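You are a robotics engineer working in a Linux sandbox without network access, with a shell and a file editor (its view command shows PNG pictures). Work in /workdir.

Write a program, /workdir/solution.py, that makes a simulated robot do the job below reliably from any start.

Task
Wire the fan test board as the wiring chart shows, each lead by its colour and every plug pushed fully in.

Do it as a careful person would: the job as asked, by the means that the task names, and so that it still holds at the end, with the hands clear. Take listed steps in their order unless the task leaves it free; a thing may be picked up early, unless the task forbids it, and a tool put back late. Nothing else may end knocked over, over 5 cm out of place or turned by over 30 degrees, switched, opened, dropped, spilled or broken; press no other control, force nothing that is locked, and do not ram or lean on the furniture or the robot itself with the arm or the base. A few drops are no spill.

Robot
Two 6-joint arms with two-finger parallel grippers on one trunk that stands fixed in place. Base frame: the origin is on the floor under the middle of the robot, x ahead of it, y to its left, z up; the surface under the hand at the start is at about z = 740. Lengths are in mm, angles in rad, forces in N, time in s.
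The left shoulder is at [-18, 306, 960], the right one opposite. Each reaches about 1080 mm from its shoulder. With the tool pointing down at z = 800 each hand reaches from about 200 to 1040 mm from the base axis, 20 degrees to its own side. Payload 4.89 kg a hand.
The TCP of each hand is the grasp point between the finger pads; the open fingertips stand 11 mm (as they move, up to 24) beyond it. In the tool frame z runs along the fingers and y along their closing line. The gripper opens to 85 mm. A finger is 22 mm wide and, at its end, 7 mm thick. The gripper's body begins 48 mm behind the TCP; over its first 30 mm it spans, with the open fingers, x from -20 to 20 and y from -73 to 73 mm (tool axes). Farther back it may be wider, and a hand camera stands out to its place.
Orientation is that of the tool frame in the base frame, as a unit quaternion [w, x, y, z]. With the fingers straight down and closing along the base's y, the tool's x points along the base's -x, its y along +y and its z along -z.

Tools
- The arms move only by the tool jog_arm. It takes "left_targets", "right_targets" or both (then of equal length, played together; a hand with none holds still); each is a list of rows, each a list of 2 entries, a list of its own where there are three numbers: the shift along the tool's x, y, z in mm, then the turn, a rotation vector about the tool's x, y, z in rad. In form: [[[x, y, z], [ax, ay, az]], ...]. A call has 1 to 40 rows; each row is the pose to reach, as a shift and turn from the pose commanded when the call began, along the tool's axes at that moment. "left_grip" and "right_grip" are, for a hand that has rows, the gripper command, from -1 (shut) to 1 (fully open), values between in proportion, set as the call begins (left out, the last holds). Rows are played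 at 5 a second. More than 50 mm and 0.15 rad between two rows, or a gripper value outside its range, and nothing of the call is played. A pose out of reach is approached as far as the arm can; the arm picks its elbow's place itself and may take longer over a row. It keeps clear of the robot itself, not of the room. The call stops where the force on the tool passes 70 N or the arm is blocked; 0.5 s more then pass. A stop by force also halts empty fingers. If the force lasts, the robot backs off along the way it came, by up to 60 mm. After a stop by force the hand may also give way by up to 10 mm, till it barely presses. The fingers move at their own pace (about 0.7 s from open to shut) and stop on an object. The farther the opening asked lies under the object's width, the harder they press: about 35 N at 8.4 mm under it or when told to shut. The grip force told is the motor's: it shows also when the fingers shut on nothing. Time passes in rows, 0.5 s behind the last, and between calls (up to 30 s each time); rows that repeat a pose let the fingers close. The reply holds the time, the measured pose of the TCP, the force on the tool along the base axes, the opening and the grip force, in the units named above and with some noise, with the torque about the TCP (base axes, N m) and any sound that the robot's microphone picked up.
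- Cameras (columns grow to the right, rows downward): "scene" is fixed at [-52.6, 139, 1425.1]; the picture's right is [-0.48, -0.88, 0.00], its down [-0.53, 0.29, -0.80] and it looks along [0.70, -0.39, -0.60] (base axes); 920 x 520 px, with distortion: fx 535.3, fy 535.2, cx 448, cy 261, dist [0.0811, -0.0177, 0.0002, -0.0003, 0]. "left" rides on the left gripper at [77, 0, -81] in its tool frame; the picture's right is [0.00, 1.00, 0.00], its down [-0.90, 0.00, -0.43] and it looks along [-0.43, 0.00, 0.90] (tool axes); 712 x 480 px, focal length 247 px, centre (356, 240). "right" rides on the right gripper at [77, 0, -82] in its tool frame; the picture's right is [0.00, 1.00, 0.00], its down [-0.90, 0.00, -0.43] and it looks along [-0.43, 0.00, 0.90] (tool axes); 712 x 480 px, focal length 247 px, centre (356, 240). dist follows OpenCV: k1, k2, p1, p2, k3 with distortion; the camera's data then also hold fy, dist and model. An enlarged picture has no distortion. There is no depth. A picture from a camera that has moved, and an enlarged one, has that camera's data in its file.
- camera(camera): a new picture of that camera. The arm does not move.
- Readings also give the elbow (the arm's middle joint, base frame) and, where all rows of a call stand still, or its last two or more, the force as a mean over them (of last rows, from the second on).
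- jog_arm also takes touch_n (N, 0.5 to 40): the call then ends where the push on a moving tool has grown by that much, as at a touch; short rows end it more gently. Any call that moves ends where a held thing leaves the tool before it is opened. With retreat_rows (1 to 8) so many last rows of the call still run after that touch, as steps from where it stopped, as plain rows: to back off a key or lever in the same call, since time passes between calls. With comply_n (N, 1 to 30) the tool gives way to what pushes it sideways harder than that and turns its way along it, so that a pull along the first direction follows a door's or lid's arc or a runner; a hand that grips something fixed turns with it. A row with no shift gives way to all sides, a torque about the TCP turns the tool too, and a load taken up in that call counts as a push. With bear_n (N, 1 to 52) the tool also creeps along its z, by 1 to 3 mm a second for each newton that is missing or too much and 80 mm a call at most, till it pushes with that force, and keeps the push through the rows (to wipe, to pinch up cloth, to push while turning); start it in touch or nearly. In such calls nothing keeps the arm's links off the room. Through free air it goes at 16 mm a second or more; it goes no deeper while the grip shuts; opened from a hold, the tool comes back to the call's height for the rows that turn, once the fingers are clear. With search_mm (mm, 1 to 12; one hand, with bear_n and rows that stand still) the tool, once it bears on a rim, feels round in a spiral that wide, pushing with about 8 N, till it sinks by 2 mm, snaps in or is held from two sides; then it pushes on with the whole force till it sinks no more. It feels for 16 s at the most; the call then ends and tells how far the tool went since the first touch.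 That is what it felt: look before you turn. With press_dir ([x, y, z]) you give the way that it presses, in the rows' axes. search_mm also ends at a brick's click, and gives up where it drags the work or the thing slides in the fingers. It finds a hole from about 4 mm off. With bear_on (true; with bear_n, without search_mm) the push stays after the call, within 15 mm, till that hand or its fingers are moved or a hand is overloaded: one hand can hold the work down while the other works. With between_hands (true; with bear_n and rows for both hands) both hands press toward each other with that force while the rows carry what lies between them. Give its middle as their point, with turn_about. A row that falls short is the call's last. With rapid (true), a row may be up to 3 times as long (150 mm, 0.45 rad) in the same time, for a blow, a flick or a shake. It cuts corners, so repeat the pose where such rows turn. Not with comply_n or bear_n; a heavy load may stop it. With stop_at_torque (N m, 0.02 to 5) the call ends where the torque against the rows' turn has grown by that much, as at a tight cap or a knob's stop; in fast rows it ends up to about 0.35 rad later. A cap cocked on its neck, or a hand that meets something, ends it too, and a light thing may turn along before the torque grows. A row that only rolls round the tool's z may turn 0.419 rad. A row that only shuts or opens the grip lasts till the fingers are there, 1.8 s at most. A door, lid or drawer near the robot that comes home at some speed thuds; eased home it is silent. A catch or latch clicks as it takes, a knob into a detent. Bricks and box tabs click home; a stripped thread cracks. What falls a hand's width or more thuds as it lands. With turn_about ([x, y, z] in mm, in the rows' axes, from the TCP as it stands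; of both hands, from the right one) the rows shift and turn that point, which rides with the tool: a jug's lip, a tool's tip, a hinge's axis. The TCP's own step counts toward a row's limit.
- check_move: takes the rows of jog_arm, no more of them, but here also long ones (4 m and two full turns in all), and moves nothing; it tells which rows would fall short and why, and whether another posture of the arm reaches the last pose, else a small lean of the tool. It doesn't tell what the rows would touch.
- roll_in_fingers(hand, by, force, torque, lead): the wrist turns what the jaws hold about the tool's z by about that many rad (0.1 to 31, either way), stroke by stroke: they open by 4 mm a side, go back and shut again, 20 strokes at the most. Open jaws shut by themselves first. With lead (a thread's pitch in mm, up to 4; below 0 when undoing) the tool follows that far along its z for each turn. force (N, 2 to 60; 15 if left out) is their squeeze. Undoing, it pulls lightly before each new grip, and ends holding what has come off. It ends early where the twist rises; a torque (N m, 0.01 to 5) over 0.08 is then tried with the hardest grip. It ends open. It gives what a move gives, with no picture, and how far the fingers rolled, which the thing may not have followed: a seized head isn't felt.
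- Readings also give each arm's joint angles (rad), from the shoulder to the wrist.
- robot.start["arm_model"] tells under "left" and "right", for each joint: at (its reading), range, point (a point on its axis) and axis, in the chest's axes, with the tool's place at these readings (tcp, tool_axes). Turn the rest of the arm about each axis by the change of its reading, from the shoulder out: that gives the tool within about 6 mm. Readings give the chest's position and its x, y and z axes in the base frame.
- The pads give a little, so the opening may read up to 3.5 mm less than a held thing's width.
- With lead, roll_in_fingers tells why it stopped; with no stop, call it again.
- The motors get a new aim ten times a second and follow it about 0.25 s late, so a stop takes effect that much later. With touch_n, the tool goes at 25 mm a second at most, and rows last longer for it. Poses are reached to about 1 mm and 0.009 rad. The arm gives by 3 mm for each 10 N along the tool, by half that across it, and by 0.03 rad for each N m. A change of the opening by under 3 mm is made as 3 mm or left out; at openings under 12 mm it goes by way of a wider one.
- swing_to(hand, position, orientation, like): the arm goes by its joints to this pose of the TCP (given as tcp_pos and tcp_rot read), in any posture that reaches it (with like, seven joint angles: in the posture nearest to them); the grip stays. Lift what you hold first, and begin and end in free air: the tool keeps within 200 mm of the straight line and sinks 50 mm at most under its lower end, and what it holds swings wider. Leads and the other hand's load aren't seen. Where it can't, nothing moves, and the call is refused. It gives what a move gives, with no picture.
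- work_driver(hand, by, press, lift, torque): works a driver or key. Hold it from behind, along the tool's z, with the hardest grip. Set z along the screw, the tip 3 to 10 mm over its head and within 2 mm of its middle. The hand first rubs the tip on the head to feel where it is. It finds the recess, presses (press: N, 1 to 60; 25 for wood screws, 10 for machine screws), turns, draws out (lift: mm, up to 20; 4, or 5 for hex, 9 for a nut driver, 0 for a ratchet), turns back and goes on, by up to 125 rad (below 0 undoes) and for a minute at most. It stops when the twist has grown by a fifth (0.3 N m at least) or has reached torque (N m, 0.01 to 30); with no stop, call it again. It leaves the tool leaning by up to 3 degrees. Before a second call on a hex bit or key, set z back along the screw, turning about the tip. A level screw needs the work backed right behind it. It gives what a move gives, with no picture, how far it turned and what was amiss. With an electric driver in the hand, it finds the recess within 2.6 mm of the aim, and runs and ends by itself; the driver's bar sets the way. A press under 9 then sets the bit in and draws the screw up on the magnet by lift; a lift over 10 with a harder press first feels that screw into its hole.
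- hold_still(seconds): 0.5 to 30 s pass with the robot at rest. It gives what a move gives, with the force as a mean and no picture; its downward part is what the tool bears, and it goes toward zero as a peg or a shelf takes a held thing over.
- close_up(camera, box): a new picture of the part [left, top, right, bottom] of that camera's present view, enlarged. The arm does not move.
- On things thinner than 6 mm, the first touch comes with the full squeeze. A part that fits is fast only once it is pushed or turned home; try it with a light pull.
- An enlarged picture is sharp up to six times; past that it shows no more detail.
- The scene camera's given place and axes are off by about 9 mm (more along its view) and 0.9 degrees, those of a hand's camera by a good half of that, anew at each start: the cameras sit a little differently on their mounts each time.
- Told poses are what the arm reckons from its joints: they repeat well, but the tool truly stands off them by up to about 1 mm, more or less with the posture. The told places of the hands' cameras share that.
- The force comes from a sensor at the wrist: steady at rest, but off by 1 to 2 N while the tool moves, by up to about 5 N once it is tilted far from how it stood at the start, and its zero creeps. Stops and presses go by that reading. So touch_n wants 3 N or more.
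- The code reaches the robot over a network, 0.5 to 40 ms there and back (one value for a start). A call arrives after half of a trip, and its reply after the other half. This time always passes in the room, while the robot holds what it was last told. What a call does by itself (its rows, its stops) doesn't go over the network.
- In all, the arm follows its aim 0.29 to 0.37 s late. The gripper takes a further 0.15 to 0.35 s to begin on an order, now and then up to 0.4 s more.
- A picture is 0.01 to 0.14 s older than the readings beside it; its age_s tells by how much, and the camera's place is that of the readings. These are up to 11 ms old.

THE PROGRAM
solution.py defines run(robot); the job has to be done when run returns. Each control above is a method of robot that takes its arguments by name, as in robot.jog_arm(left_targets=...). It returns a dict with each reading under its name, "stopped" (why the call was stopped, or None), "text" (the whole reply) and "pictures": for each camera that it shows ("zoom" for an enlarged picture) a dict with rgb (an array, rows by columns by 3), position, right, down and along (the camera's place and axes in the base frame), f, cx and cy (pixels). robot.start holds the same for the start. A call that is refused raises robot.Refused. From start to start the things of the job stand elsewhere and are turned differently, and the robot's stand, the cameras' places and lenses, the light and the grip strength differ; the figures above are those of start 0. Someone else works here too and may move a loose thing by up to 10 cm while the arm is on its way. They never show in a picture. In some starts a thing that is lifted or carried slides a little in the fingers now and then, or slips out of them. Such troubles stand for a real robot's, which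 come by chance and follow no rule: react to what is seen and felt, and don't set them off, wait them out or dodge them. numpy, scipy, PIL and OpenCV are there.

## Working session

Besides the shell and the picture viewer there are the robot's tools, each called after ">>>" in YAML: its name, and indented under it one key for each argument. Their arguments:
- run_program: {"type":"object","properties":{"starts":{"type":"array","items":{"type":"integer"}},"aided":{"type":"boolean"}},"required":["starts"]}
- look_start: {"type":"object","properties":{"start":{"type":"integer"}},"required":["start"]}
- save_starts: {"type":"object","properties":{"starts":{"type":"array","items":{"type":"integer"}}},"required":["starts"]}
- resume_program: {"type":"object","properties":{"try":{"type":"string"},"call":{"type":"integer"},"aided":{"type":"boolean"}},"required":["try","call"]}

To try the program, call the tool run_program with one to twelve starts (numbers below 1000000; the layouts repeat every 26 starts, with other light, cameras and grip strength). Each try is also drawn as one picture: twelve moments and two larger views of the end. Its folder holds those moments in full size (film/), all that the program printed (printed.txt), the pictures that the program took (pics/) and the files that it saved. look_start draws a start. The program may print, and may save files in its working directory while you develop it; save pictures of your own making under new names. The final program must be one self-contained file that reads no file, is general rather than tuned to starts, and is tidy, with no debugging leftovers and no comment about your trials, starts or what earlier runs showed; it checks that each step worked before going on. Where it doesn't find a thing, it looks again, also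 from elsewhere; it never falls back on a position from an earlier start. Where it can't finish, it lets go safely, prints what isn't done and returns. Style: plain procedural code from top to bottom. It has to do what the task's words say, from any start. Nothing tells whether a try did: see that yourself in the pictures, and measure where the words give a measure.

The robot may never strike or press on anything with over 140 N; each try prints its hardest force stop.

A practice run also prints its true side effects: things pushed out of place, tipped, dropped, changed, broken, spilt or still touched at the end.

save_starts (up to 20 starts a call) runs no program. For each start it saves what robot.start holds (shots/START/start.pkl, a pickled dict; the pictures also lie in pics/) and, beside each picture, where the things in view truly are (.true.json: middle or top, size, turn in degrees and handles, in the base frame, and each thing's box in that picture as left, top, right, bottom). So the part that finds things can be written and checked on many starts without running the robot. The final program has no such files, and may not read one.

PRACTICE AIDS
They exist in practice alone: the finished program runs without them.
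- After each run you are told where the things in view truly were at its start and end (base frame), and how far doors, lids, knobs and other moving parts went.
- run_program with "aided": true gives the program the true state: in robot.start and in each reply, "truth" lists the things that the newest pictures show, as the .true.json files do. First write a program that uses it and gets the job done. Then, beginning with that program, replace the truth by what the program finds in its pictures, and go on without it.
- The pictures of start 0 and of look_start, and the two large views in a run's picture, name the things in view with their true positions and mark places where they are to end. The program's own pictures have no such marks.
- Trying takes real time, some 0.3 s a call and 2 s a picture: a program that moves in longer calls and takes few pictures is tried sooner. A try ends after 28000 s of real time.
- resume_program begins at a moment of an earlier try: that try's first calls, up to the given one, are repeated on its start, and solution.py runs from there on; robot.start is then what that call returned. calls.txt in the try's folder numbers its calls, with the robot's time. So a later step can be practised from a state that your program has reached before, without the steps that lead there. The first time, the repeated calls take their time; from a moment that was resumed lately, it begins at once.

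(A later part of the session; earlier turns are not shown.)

```bash
cd /workdir && ls && python lg.py 022_start39 | cut -c1-170 | grep -E "LAY|ASIDE|STOP|FAILED|MOVED|unconf|white" | head -120
```

```text
ba_x.py
base_x.py
boards.pkl
build.sh
cv_x.py
dbg.py
ed.py
ev.py
evg.py
evs.py
ex.py
ex2.py
ex3.py
exp1.py
fix0.npy
fs.py
ih.py
layouts.pkl
lg.py
lib.py
mkres.py
mont.py
old
p.py
pics
px.py
px2.py
raw.py
runs
shots
solution.py
src
start0
t1.py
t10.py
t2.py
t3.py
t4.py
t5.py
t6.py
t7.py
t8.py
t9.py
t_board.py
t_show.py
v
vw.py
 491.6 SEAT white n2 c262 w38
 491.6 LAY white [(-120 -27 h37 s0.96), (-81 2 h38 s0.96)] c262 w38 | lay l35 lift to [280.0, -210.0] h-70 cost 3.61 | landed [(280 -199 h-61 s0.98), (8 -105 h45 s0.98)]
 559.4 SEAT white n2 c279 w41 | (280 -199 h-60 s0.97) MOTOR LOW flip cost 0.35 | ok h 13 10.0/13 10.4/25 R12.5 6.0/5 9.6/7 11.7/13
 619.3 SEAT white n1 c306 w44
 619.3 LAY white [(63 -125 h71 s0.73)] c306 w44
 621.7 unconfirmed 0 False | landed []
 627.7 SEAT white n1 c317 w48
 627.7 LAY white [(63 -124 h71 s0.73)] c317 w48
 630.1 unconfirmed 0 False | landed []
 639.0 SEAT white n1 c327 w52
 648.3 SEAT white n1 c340 w57
 648.3 LAY white [(63 -124 h71 s0.73)] c340 w57
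 650.8 unconfirmed 0 False | landed []
 656.7 SEAT white n1 c350 w61
 656.7 LAY white [(63 -125 h71 s0.73)] c350 w61
 659.1 unconfirmed 0 False | landed []
 665.1 SEAT white n1 c360 w65
 665.1 LAY white [(63 -124 h71 s0.73)] c360 w65
 667.6 unconfirmed 0 False | landed []
 673.6 SEAT white n1 c370 w69
 673.6 LAY white [(63 -125 h71 s0.73)] c370 w69
 676.1 unconfirmed 0 False | landed []
 682.1 SEAT white n1 c380 w73
 682.1 LAY white [(63 -124 h71 s0.73)] c380 w73
 684.6 unconfirmed 0 False
 697.0 SEAT white n1 c399 w80
 697.0 LAY white [(63 -124 h71 s0.73)] c399 w80
 699.4 unconfirmed 0 False | landed []
 705.3 SEAT white n1 c409 w84
 705.3 LAY white [(63 -125 h71 s0.73)] c409 w84
 707.8 unconfirmed 0 False | landed []
 713.7 SEAT white n1 c419 w88
 713.7 LAY white [(62 -124 h71 s0.72)] c419 w88
 716.0 unconfirmed 0 False | landed []
 721.9 SEAT white n1 c429 w92
 721.9 LAY white [(63 -125 h71 s0.73)] c429 w92
 724.3 unconfirmed 0 False | landed []
 730.1 SEAT white n1 c439 w96
 730.1 LAY white [(63 -124 h71 s0.73)] c439 w96
 732.5 unconfirmed 0 False | landed []
 738.4 SEAT white n1 c449 w100
 738.4 LAY white [(63 -124 h71 s0.73)] c449 w100
 740.9 unconfirmed 0 False | landed []
 746.9 SEAT white n1 c459 w104
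 746.9 LAY white [(63 -125 h71 s0.72)] c459 w104
 749.5 unconfirmed 0 False | landed []
 755.5 SEAT white n1 c469 w108
 755.5 LAY white [(62 -124 h71 s0.72)] c469 w108
 758.0 unconfirmed 0 False | landed []
 763.9 SEAT white n1 c479 w112
 763.9 LAY white [(63 -124 h71 s0.74)] c479 w112
 766.4 unconfirmed 0 False | landed []
 772.5 SEAT white n1 c489 w116
 772.5 LAY white [(62 -124 h71 s0.72)] c489 w116
 775.0 unconfirmed 0 False
 787.2 SEAT white n1 c508 w123
 787.2 LAY white [(62 -124 h71 s0.73)] c508 w123
 789.8 unconfirmed 0 False | landed []
 795.9 SEAT white n1 c518 w127
 795.9 LAY white [(63 -124 h71 s0.72)] c518 w127
 798.4 unconfirmed 0 False | landed []
 804.5 SEAT white n1 c528 w131
 804.5 LAY white [(62 -124 h71 s0.73)] c528 w131
 807.1 unconfirmed 0 False | landed []
 813.3 SEAT white n1 c538 w135
 813.3 LAY white [(62 -124 h71 s0.73)] c538 w135
 816.0 unconfirmed 0 False | landed []
 822.2 SEAT white n1 c548 w139
 822.2 LAY white [(63 -124 h71 s0.73)] c548 w139
 824.7 unconfirmed 0 False | landed []
 830.9 SEAT white n1 c558 w143
 830.9 LAY white [(63 -124 h71 s0.73)] c558 w143
 833.5 unconfirmed 0 False | landed []
 839.7 SEAT white n1 c568 w147
 839.7 LAY white [(63 -125 h71 s0.73)] c568 w147
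 842.2 unconfirmed 0 False | landed []
 848.4 SEAT white n1 c578 w151
 848.4 LAY white [(62 -124 h71 s0.73)] c578 w151
 851.1 unconfirmed 0 False | landed []
 857.1 SEAT white n1 c588 w155
 857.1 LAY white [(62 -124 h71 s0.73)] c588 w155
 859.7 unconfirmed 0 False | landed []
 865.6 SEAT white n1 c598 w159
 865.6 LAY white [(63 -124 h71 s0.73)] c598 w159
 868.0 unconfirmed 0 False
```

```bash
cd /workdir && wc -l src/*.py && cat src/f_run.py
```

```text
  122 src/a_head.py
  258 src/b_arm.py
  240 src/c_cam.py
  282 src/d_see.py
  535 src/e_act.py
  141 src/f_run.py
   75 src/z_dbg.py
 1653 total
# ---------------------------------------------------------------- the job

def open_sockets(job, colour):
    return sorted((socket for socket in CHART[colour] if socket not in job.seated), key=SOCKETS.get)


def span(colour):
    return sorted(SOCKETS[socket] for socket in CHART[colour])


def check_row(job, sockets):
    """Look down on these sockets: note which hold their plug, and push home any that stands out."""
    colours = {socket: colour for colour in CHART for socket in CHART[colour]}
    plan = empty_map((-70, 580), (-130, 30), SOCKET_Z)
    standing_out = {}
    for first, last in ((-20, 175), (175, 365), (365, 530)):
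        group = [socket for socket in sockets if first < SOCKETS[socket] < last]
        if group and overlook(job, np.array([(first + last) / 2, -40, SOCKET_Z]), 330, [0], [0]):
            scan(job, plan, (first - 30, last + 30), (-110, 10), OBSTACLES)
            standing_out |= {socket: plug_stands_out(plan, colours[socket], socket) for socket in group}
    for socket, out in standing_out.items():
        if out is None:
            home = socket in job.seated and not looks_empty(job, socket)
        else:
            job.seated.discard(socket)
            home = out < 3 or press_again(job, socket, out)
        job.seated = job.seated | {socket} if home else job.seated - {socket}


def look_for(job, colour):
    """If a loose plug of this lead is missing from the map, look for it from elsewhere."""
    places = [(u, -90) for u in span(colour)] + [(-100, -20), (610, -20), (250, -130), (0, -250),
                                                 (250, -260), (520, -250)]
    ends = [cord[0][0] for cord in loose_cords(job, colour) if cord]
    for at in ends + places[:2 if ends else None]:
        if len(job.bench.plugs[colour]) == len(open_sockets(job, colour)):
            return
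        look_closer(job, at, 150)
    if len(job.bench.plugs[colour]) < len(open_sockets(job, colour)):
        check_row(job, open_sockets(job, colour))


def plugging_options(job, colour):
    """Ways to seat one of this lead's loose plugs.

    The two ends stay uncrossed, and the one goes first that opens the cord's loop on its way:
    that leaves the other end lying where it is.
    """
    sockets = open_sockets(job, colour)
    plugs = sorted(job.bench.plugs[colour], key=lambda plug: plug.at[0])
    options = []
    for (rank, plug), socket in product(enumerate(plugs), sockets):
        extra = 0
        if len(plugs) == 2:
            opened = (SOCKETS[socket] - plugs[1 - rank].at[0]) * (1 if rank else -1)
            extra = 1.5 * (socket != sockets[rank]) + max(210 - opened, (opened - 210) / 3) / 100
        for choice in grip_options(job, colour, plug, socket):
            choice.cost += extra
            options.append(choice)
    return options


def seat_one(job, colour):
    """Take a plug of this lead to its socket. Returns whether it was picked up, or None if none can be."""
    choice = easiest(job, plugging_options(job, colour))
    if choice is None:
        return None
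    look_closer(job, choice.plug.at - 25 * forward(choice.plug.heading)[:2])
    near = [plug for plug in job.bench.plugs[colour] if np.linalg.norm(plug.at - choice.plug.at) < 25]
    if not near:
        return False
    plug = min(near, key=lambda plug: np.linalg.norm(plug.at - choice.plug.at))
    choice = confirmed(job, grip_options(job, colour, plug, choice.socket))
    return choice and plug_in(job, colour, choice)


def hanging_line(colour):
    """Points along the line, seen from above, in which this lead's cord will hang once it is wired."""
    first, last = span(colour)
    middle = (first + last) / 2
    depth = 65 + np.sqrt(max(137 ** 2 - (middle - first - 25) ** 2, 0))
    corners = [(first, 0), (first + 3, -65), (middle - 20, -depth),
               (middle + 20, -depth), (last - 3, -65), (last, 0)]
    return np.concatenate([np.linspace(a, b, 30) for a, b in zip(corners, corners[1:])])


def hindrance(job, earlier, later):
    """How much it hinders the wiring of one lead that another is wired before it."""
    def gap(place):
        return np.linalg.norm(hanging_line(earlier) - place, axis=1).min()

    covers = sum(np.clip((34 - gap(plug.at)) / 14, 0, 1) for plug in job.bench.plugs[later])
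    bars = any(gap([SOCKETS[socket], -50]) < 20 for socket in open_sockets(job, later))
    encloses = span(earlier)[0] < span(later)[0] < span(earlier)[1]
    interrupts = len(open_sockets(job, later)) < len(open_sockets(job, earlier))
    needs_room = np.ptp(span(earlier)) > CORD_LENGTH * 0.8
    return covers + 3 * bars + 0.15 * encloses + 0.8 * needs_room + 20 * interrupts


def next_lead(job, colours):
    """Which of these leads to go on with: one that hinders the others little and can be picked up."""
    hindrances = {pair: hindrance(job, *pair) for pair in permutations(colours, 2)}
    costs = dict.fromkeys(colours, np.inf)
    for order in permutations(colours):
        costs[order[0]] = min(costs[order[0]], sum(map(hindrances.get, combinations(order, 2))))
    leads = [colour for colour in sorted(costs, key=costs.get) if costs[colour] < min(costs.values()) + 1.5]
    for colour in leads:
        choice = easiest(job, plugging_options(job, colour))
        if choice and choice.trouble < 1.3:
            return colour
    return leads[0]


def wire_leads(job):
    """Seat plug after plug. A lead is laid out anew if it can't be picked up, or after two setbacks."""
    attempts, setbacks = dict.fromkeys(CHART, 0), dict.fromkeys(CHART, 0)
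    while colours := [colour for colour in CHART if open_sockets(job, colour) and attempts[colour] < ATTEMPTS]:
        survey(job)
        colour = next_lead(job, colours)
        look_for(job, colour)
        attempts[colour] += 1 if any(loose_cords(job, colour)) else ATTEMPTS / 2
        picked = seat_one(job, colour) if setbacks[colour] < 2 else None
        setbacks[colour] = setbacks[colour] + 1 if picked is False else 0
        if picked is None and open_sockets(job, colour):
            lay_out(job, colour)


def run(robot):
    job = SimpleNamespace(robot=robot, reading=robot.start, arm=None, bench=None,
                          seated=set(), failed=[], snapped=False)
    if not find_board(job):
        print("Not done: the test board was not found, so no lead is wired.")
        return
    for _ in range(ROUNDS):
        wire_leads(job)
        check_row(job, SOCKETS)
        if len(job.seated) == len(SOCKETS):
            break
    park(job)
    missing = [f"{colour} in {socket}" for colour in CHART for socket in open_sockets(job, colour)]
    print("Not done: no plug " + ", ".join(missing) + "." if missing else "All 14 plugs are seated.")
```

```bash
cd /workdir && cat src/a_head.py src/b_arm.py
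```

```text
"""Wire the fan test board: seven coloured leads, fourteen banana plugs.

Lengths are in mm, angles in rad. Most of the work is done in the board's frame: its origin
lies on the bench under the socket SWITCH 1, u runs along the row of sockets, d into the
boxes and z up. A heading of 0 points at the board.
"""
from itertools import combinations, permutations, product
from types import SimpleNamespace

import cv2
import numpy as np
from scipy.optimize import least_squares
from scipy.spatial.transform import Rotation

# The wiring chart, and each socket's place along the row.
CHART = {
    "brown": ("SUPPLY L", "SWITCH IN"),
    "blue": ("SUPPLY N", "MOTOR COM"),
    "white": ("SWITCH 1", "MOTOR LOW"),
    "yellow": ("SWITCH 2", "MOTOR MED"),
    "red": ("SWITCH 3", "MOTOR HIGH"),
    "green": ("MOTOR MAIN", "CAPACITOR B"),
    "purple": ("MOTOR AUX", "CAPACITOR A"),
}
SOCKETS = {
    "SWITCH 1": 0, "SWITCH 2": 34, "SWITCH 3": 68, "SWITCH IN": 102,
    "SUPPLY L": 158, "SUPPLY N": 192,
    "MOTOR COM": 248, "MOTOR HIGH": 282, "MOTOR MED": 316,
    "MOTOR LOW": 350, "MOTOR MAIN": 384, "MOTOR AUX": 418,
    "CAPACITOR A": 474, "CAPACITOR B": 508,
}
SOCKET_Z = 52.0
ROW = np.array([[u, 0.0, SOCKET_Z] for u in SOCKETS.values()])
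BENCH_Z = 740.0
BENCH_U = (-190, 690)
BENCH_D = (-355, 150)
LID_Z = 82.0

# What the arms keep clear of, as boxes (u from, to, d from, to, z from, to).
OBSTACLES = np.array([
    [-24, 530, 0, 85, 0, LID_Z],        # the four housings
    [15, 190, 12, 60, 0, 105],          # knob and button
    [295, 420, 2, 68, 0, 150],          # motor
    [468, 514, 20, 50, 0, 118],         # capacitor
    [0, 505, 125, 330, 0, 130],         # the leaning chart, in three steps
    [0, 505, 160, 330, 0, 260],
    [0, 505, 195, 330, 0, 390],
    [-3000, 3000, 325, 900, -800, 3000],  # wall
    [-900, -195, -340, 120, 0, 60],     # other people's things on the bench
], float)

# A plug, measured along its axis from the middle of its square body.
PLUG_WIDTH = 12.0
BODY_HALF = 14.0
PIN_LENGTH = 14.0
PIN_TIP = BODY_HALF + PIN_LENGTH
SLEEVE_END = -23.0
CORD_LENGTH = 385.0

# Tints are log(red / green) + i log(green / blue), less the bench's; hues are angles round white.
WHITE_TINT = -0.07 - 0.1j
HUES = {"red": 5, "brown": 38, "yellow": 82, "green": 148, "blue": 226, "purple": 305}

# The hand: how far its nearly shut fingers reach past the TCP, and their size.
FINGER_REACH = 23.8
FINGER_HALF_WIDTH = 11.0
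FINGER_THICKNESS = 7.0
FULL_OPENING = 85.0
PICTURE_SIZE = (712, 480)
HANDS = ("right", "left")

ROUNDS = 3
ATTEMPTS = 10       # moves for one lead in one round
INNER_D = -320      # no cord is taken farther out than this, lest it slide off the bench
CARRY_Z = 88.0      # a carried plug passes over the seated ones
PIN_GAP = 8.0       # between the pin and the board, before the push
TILTS = (0.35, 0.22, 0.5)               # of the fingers on a plug, toward its pin
ROLLS = (0, 0.15, -0.15, 0.3, -0.3)     # a plug may go in rolled, for the sake of reach
LEANS = (0, 0.25, -0.25)                # and it may be picked up with the hand leaning sideways
FLIPS = (0, np.pi)  # the fingers hold the same with the hand turned half round
PULL_LIMIT = 9.0    # N; a cord that pulls harder than this is caught on something
PUSH_LIMIT = 46.0   # N


# ---------------------------------------------------------------- geometry

def wrap(angle):
    return (angle + np.pi) % (2 * np.pi) - np.pi


def turn(axis, angle):
    return Rotation.from_euler(axis, angle).as_matrix()


def frame(position, rotation):
    pose = np.eye(4)
    pose[:3, :3], pose[:3, 3] = rotation, position
    return pose


def apply(pose, points):
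    return np.asarray(points, float) @ pose[:3, :3].T + pose[:3, 3]


def shifted(pose, by):
    return frame(pose[:3, 3] + by, pose[:3, :3])


def forward(heading):
    return np.array([-np.sin(heading), np.cos(heading), 0.0])


def attitude(heading, tilt=0.0, flip=0.0):
    """Fingers down and tilted toward the heading. The camera trails behind, or leads if flipped."""
    down = np.array([[0.0, -1, 0], [-1, 0, 0], [0, 0, -1]])
    return turn("z", heading) @ turn("x", tilt) @ down @ turn("z", flip)


def board_frame(x, y, z, yaw):
    return frame([x, y, z], turn("z", yaw))


# ---------------------------------------------------------------- the arms' reach

def make_arm(start, name):
    model = start["arm_model"][name]
    moving = [k for k, (low, high) in enumerate(model["range"]) if high > low]
    chest = np.array(start["chest position"], float)
    tool = measured_pose(start, name)
    camera = camera_pose(start["pictures"][name])
    return SimpleNamespace(
        name=name, moving=moving,
        rest=np.array(model["at"])[moving],
        limits=np.array(model["range"])[moving],
        pivots=np.array(model["point"])[moving] + chest,
        axes=np.array(model["axis"])[moving],
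        rest_tool=frame(np.array(model["tcp"]) + chest, np.array(model["tool_axes"]).T),
        aim=tool, mount=np.linalg.inv(tool) @ camera, camera_fix=np.eye(4),
        board=None)


def measured_pose(reading, name):
    w, x, y, z = reading[name + "_tcp_rot"]
    return frame(reading[name + "_tcp_pos"], Rotation.from_quat([x, y, z, w]).as_matrix())


def arm_shape(arm, joints):
    """For rows of joint angles: the joints' pivots and axes, the TCP and the tool's axes."""
    rotation = np.tile(np.eye(3), (len(joints), 1, 1))
    offset = np.zeros((len(joints), 3))
    pivots, axes = [], []
    for pivot, axis, angle in zip(arm.pivots, arm.axes, (joints - arm.rest).T):
        pivots.append(rotation @ pivot + offset)
        axes.append(rotation @ axis)
        rotation = rotation @ Rotation.from_rotvec(angle[:, None] * axis).as_matrix()
        offset = pivots[-1] - rotation @ pivot
    tcp = rotation @ arm.rest_tool[:3, 3] + offset
    return np.stack(pivots, 1), np.stack(axes, 1), tcp, rotation @ arm.rest_tool[:3, :3]


def bearing(arm, poses):
    """The direction from the arm's foot to the TCP, and the hand's yaw, in the base frame."""
    out = poses[..., :2, 3] - arm.pivots[0, :2]
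    return np.arctan2(out[..., 1], out[..., 0]), np.arctan2(-poses[..., 1, 0], -poses[..., 0, 0])


def solve_joints(arm, poses):
    """Joint angles for base-frame poses, in the arm's own posture, and which were reached."""
    way, yaw = bearing(arm, poses)
    rest_way, rest_yaw = bearing(arm, arm.rest_tool)
    joints = np.tile(arm.rest, (len(poses), 1))
    joints[:, 0] += (way - rest_way) * arm.axes[0, 2]
    joints[:, 5] += wrap(yaw - rest_yaw - way + rest_way) * np.sign(arm.axes[5, 2])
    for _ in range(25):
        pivots, axes, tcp, rotation = arm_shape(arm, joints)
        twist = Rotation.from_matrix(poses[:, :3, :3] @ rotation.transpose(0, 2, 1)).as_rotvec()
        error = np.hstack([(poses[:, :3, 3] - tcp) / 400, twist])
        if np.abs(error).max() < 5e-4:
            break
        jacobian = np.concatenate([np.cross(axes, tcp[:, None] - pivots) / 400, axes], 2)
        normal = jacobian @ jacobian.transpose(0, 2, 1) + 1e-4 * np.eye(6)
        step = np.linalg.solve(normal, jacobian @ error[..., None])[..., 0]
        joints += step / np.maximum(1, np.abs(step).max(1, keepdims=True) / 0.4)
        joints[:, 2] = np.maximum(joints[:, 2], 0.1)
    joints[:, 5] = wrap(joints[:, 5])
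    inside = (joints > arm.limits[:, 0] + 0.08) & (joints < arm.limits[:, 1] - 0.08)
    return joints, (np.abs(error).max(1) < 2e-3) & inside.all(1)


def hand_spheres(opening=22.0):
    """Spheres (x, y, z, radius) in the tool frame that cover the hand and its camera."""
    pad = opening / 2
    fingers = [[x, side * y, z, r] for side in (-1, 1) for x, y, z, r in (
        (-7.5, pad + 3.5, 20, 3.5), (7.5, pad + 3.5, 20, 3.5), (-7.5, pad + 3.5, 5, 3.5),
        (0, pad + 7, 5, 7), (0, pad + 7, -8, 9), (-8, pad + 12, -24, 11), (8, pad + 12, -24, 11),
        (0, pad + 28, -40, 17), (0, 50, -62, 20), (0, 20, -62, 20))]
    body = [[0, 0, -105, 40], [0, 0, -150, 40], [0, 0, -195, 42], [0, 0, -242, 58],
            [55, 0, -115, 15], [86, 0, -98, 27]]
    return np.array(fingers + body, float)


def clearance(centres, radii, boxes):
    """The least gap between spheres (..., n, 3) and boxes."""
    centres = centres[..., None, :]
    outside = np.maximum(np.maximum(boxes[:, 0::2] - centres, centres - boxes[:, 1::2]), 0)
    return (np.linalg.norm(outside, axis=-1).min(-1) - radii).min(-1)


def gap_to(arm, poses, joints, boxes):
    """How far the hand and the links keep from the boxes and the bench at each board-frame pose."""
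    pivots = apply(np.linalg.inv(arm.board), arm_shape(arm, joints)[0])
    links = np.stack([pivots[:, k] + part * (pivots[:, k + 1] - pivots[:, k])
                      for k in (2, 3, 4) for part in (0.3, 0.6, 0.85, 1)], 1)
    spheres = hand_spheres()
    centres = spheres[:, :3] @ poses[:, :3, :3].transpose(0, 2, 1) + poses[:, None, :3, 3]
    over_bench = (centres[..., 2] - spheres[:, 3])[:, spheres[:, 2] < -30].min(1)
    return np.min([clearance(links, 68.0, boxes), links[..., 2].min(1) - 80,
                   clearance(centres, spheres[:, 3], boxes), over_bench - 15], 0)


def strain(arm, poses, boxes=OBSTACLES):
    """How awkward each board-frame pose is (inf if out of reach or not clear), and its joint angles."""
    poses = np.array(poses)
    joints, reached = solve_joints(arm, arm.board @ poses)
    elbow = joints[:, 2]
    wrist_out = np.linalg.norm(arm_shape(arm, joints)[0][:, 5, :2] - arm.pivots[0, :2], axis=1)
    cost = 2 * np.maximum(0.7 - elbow, 0) + np.maximum(380 - wrist_out, 0) / 100
    good = reached & (gap_to(arm, poses, joints, boxes) > 1.5) & (elbow > 0.3) & (wrist_out > 240)
    return np.where(good, cost, np.inf), joints


# ---------------------------------------------------------------- moving

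def tool_pose(job):
    """Where the hand is, in the board's frame."""
    return np.linalg.inv(job.arm.board) @ measured_pose(job.reading, job.arm.name)


def tool_force(job):
    return job.arm.board[:3, :3].T @ job.reading[job.arm.name + "_contact_force"]


def opening_of(job):
    return job.reading[job.arm.name + "_opening"]


def line(arm, start, end, step):
    """Base-frame poses from start to end, turning the way round that the wrist allows."""
    spin = wrap(bearing(arm, end)[1] - bearing(arm, start)[1])
    if abs(spin) > 0.5:
        first, last = solve_joints(arm, np.array([start, end]))[0]
        by_joints = (last - first)[[0, 5]] @ arm.axes[[0, 5], 2]
        spin = by_joints + wrap(spin - by_joints)
    lean = Rotation.from_matrix(start[:3, :3].T @ turn("z", -spin) @ end[:3, :3]).as_rotvec()
    shift = end[:3, 3] - start[:3, 3]
    count = int(max(np.linalg.norm(shift) / step, (abs(spin) + np.linalg.norm(lean)) / 0.14)) + 1
    return [frame(start[:3, 3] + part * shift,
                  turn("z", part * spin) @ start[:3, :3]
                  @ Rotation.from_rotvec(part * lean).as_matrix())
            for part in np.arange(1, count + 1) / count]


def rows_from(start, poses):
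    """Poses as the robot's rows. Their turns run on past half a turn."""
    rows, last = [], np.zeros(3)
    for step in np.linalg.inv(start) @ poses:
        twist = Rotation.from_matrix(step[:3, :3]).as_rotvec()
        if twist @ last < -1:
            twist *= 1 - 2 * np.pi / np.linalg.norm(twist)
        rows.append([step[:3, 3].tolist(), twist.tolist()])
        last = twist
    return rows


def path(arm, targets, step):
    poses = [arm.aim]
    for target in targets:
        poses += line(arm, poses[-1], arm.board @ target, step)
    return poses[1:]


def route(arm, target):
    """Board-frame poses from here to a target, with the joints turning evenly.

    Such a way stays in reach. It is arched as far as is needed to pass over the board and the leads.
    """
    first, last = solve_joints(arm, np.array([arm.aim, arm.board @ target]))[0]
    parts = np.linspace(0, 1, 400)[:, None]
    boxes = np.array([*OBSTACLES, [*BENCH_U, *BENCH_D, 0, 70]])
    ways = []
    for arch in (0, 0.08, 0.16, 0.3):
        joints = first + parts * (last - first) - arch * np.sin(np.pi * parts) * [0, 1, 0, 0, 0, 0]
        poses = np.linalg.inv(arm.board) @ np.array(list(map(frame, *arm_shape(arm, joints)[2:])))
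        gaps = gap_to(arm, poses[::7], joints[::7], boxes)
        ways.append((min(gaps.min() + 2 - min(gaps[0], gaps[-1], 25), 0), poses))
        if ways[-1][0] == 0:
            break
    poses = max(ways, key=lambda way: way[0])[1]
    steps = np.linalg.inv(poses[:-1]) @ poses[1:]
    effort = np.cumsum(np.maximum(np.linalg.norm(steps[:, :3, 3], axis=1) / 41,
                                  Rotation.from_matrix(steps[:, :3, :3]).magnitude() / 0.12))
    return [*poses[np.searchsorted(effort, np.arange(1, effort[-1]))], target]


def move(job, *targets, step=45.0, opening=None, settle=0, **options):
    """Take the hand through board-frame poses. Returns whether it went all the way."""
    arm = job.arm
    poses = path(arm, targets, step) or [arm.aim]
    poses += [poses[-1]] * settle
    if opening is not None:
        options[arm.name + "_grip"] = 2 * opening / FULL_OPENING - 1
    while poses:
        rows = rows_from(arm.aim, poses[:40])
        count = next((k for k, row in enumerate(rows) if np.linalg.norm(row[1]) > 2.8), len(rows))
        job.reading = job.robot.jog_arm(**{arm.name + "_targets": rows[:count]}, **options)
        job.snapped |= "snap" in job.reading["text"]
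        here = measured_pose(job.reading, arm.name)
        if job.reading["stopped"] or "out of reach" in job.reading["text"]:
            arm.aim = here
            return False
        arm.aim, poses = poses[count - 1], poses[count:]
    off = np.linalg.inv(arm.aim) @ here
    unloaded = np.linalg.norm(tool_force(job)) < 4.5
    if unloaded and (np.linalg.norm(off[:3, 3]) > 1.2 or np.abs(off[:3, :3] - np.eye(3)).max() > 0.01):
        arm.aim = here
    return True


def option(cost, poses, **details):
    """A way of doing something: what it costs and the poses that the hand must take."""
    return SimpleNamespace(cost=cost, poses=poses, **details)


def feasible(job, options):
    """The options that the arm can carry out without winding its wrist round, easiest first."""
    if not options:
        return []
    poses = np.concatenate([choice.poses for choice in options])
    strains, joints = map(np.concatenate, zip(*(strain(job.arm, poses[k:k + 500], in_the_way(job))
                                                for k in range(0, len(poses), 500))))
    starts = np.cumsum([0] + [len(choice.poses) for choice in options[:-1]])
    winding = np.maximum.reduceat(joints[:, 5], starts) - np.minimum.reduceat(joints[:, 5], starts)
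    for failed in job.failed:
        strains += np.abs((poses - failed)[:, :3, 2:] / [0.2, 8]).max((1, 2)) < 1
    costs = np.maximum.reduceat(strains, starts) + [choice.cost for choice in options]
    return [SimpleNamespace(**{**vars(options[k]), "cost": costs[k]})
            for k in np.argsort(costs, kind="stable") if np.isfinite(costs[k]) and winding[k] < 3.5]


def easiest(job, options):
    return next(iter(feasible(job, options)), None)


def confirmed(job, options):
    """The easiest of these options whose whole way the robot too says that it can go."""
    arm = job.arm
    options = feasible(job, options)
    for choice in options[:6] + options[6::10][:6]:
        poses = path(arm, [*route(arm, choice.poses[0]), *choice.poses[1:]], 45)
        rows = rows_from(arm.aim, poses[::-1 - len(poses) // 40][::-1])
        if "every row is in reach" in job.robot.check_move(**{arm.name + "_targets": rows})["text"]:
            return choice
    return None


def travel(job, target, *then, **options):
    """Take the empty hand clear of the leads, on to a pose, and from there through further ones."""
    here = np.linalg.inv(job.arm.board) @ job.arm.aim
    if here[2, 3] < 95:
        move(job, shifted(here, [0, 0, 100 - here[2, 3]]))
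    return move(job, *route(job.arm, target), *then, settle=1, **options)


def park(job):
    """Lift the hand out of the way, to a spot by its shoulder that is clear of the wall."""
    foot = job.arm.pivots[0]
    spots = [np.linalg.inv(job.arm.board) @ frame([foot[0] + 280, foot[1] * part, foot[2] + 440],
                                                  attitude(-np.pi / 2)) for part in (1.0, 0.85, 0.7)]
    return travel(job, next((spot for spot in spots if spot[1, 3] < 170), spots[-1]))
```

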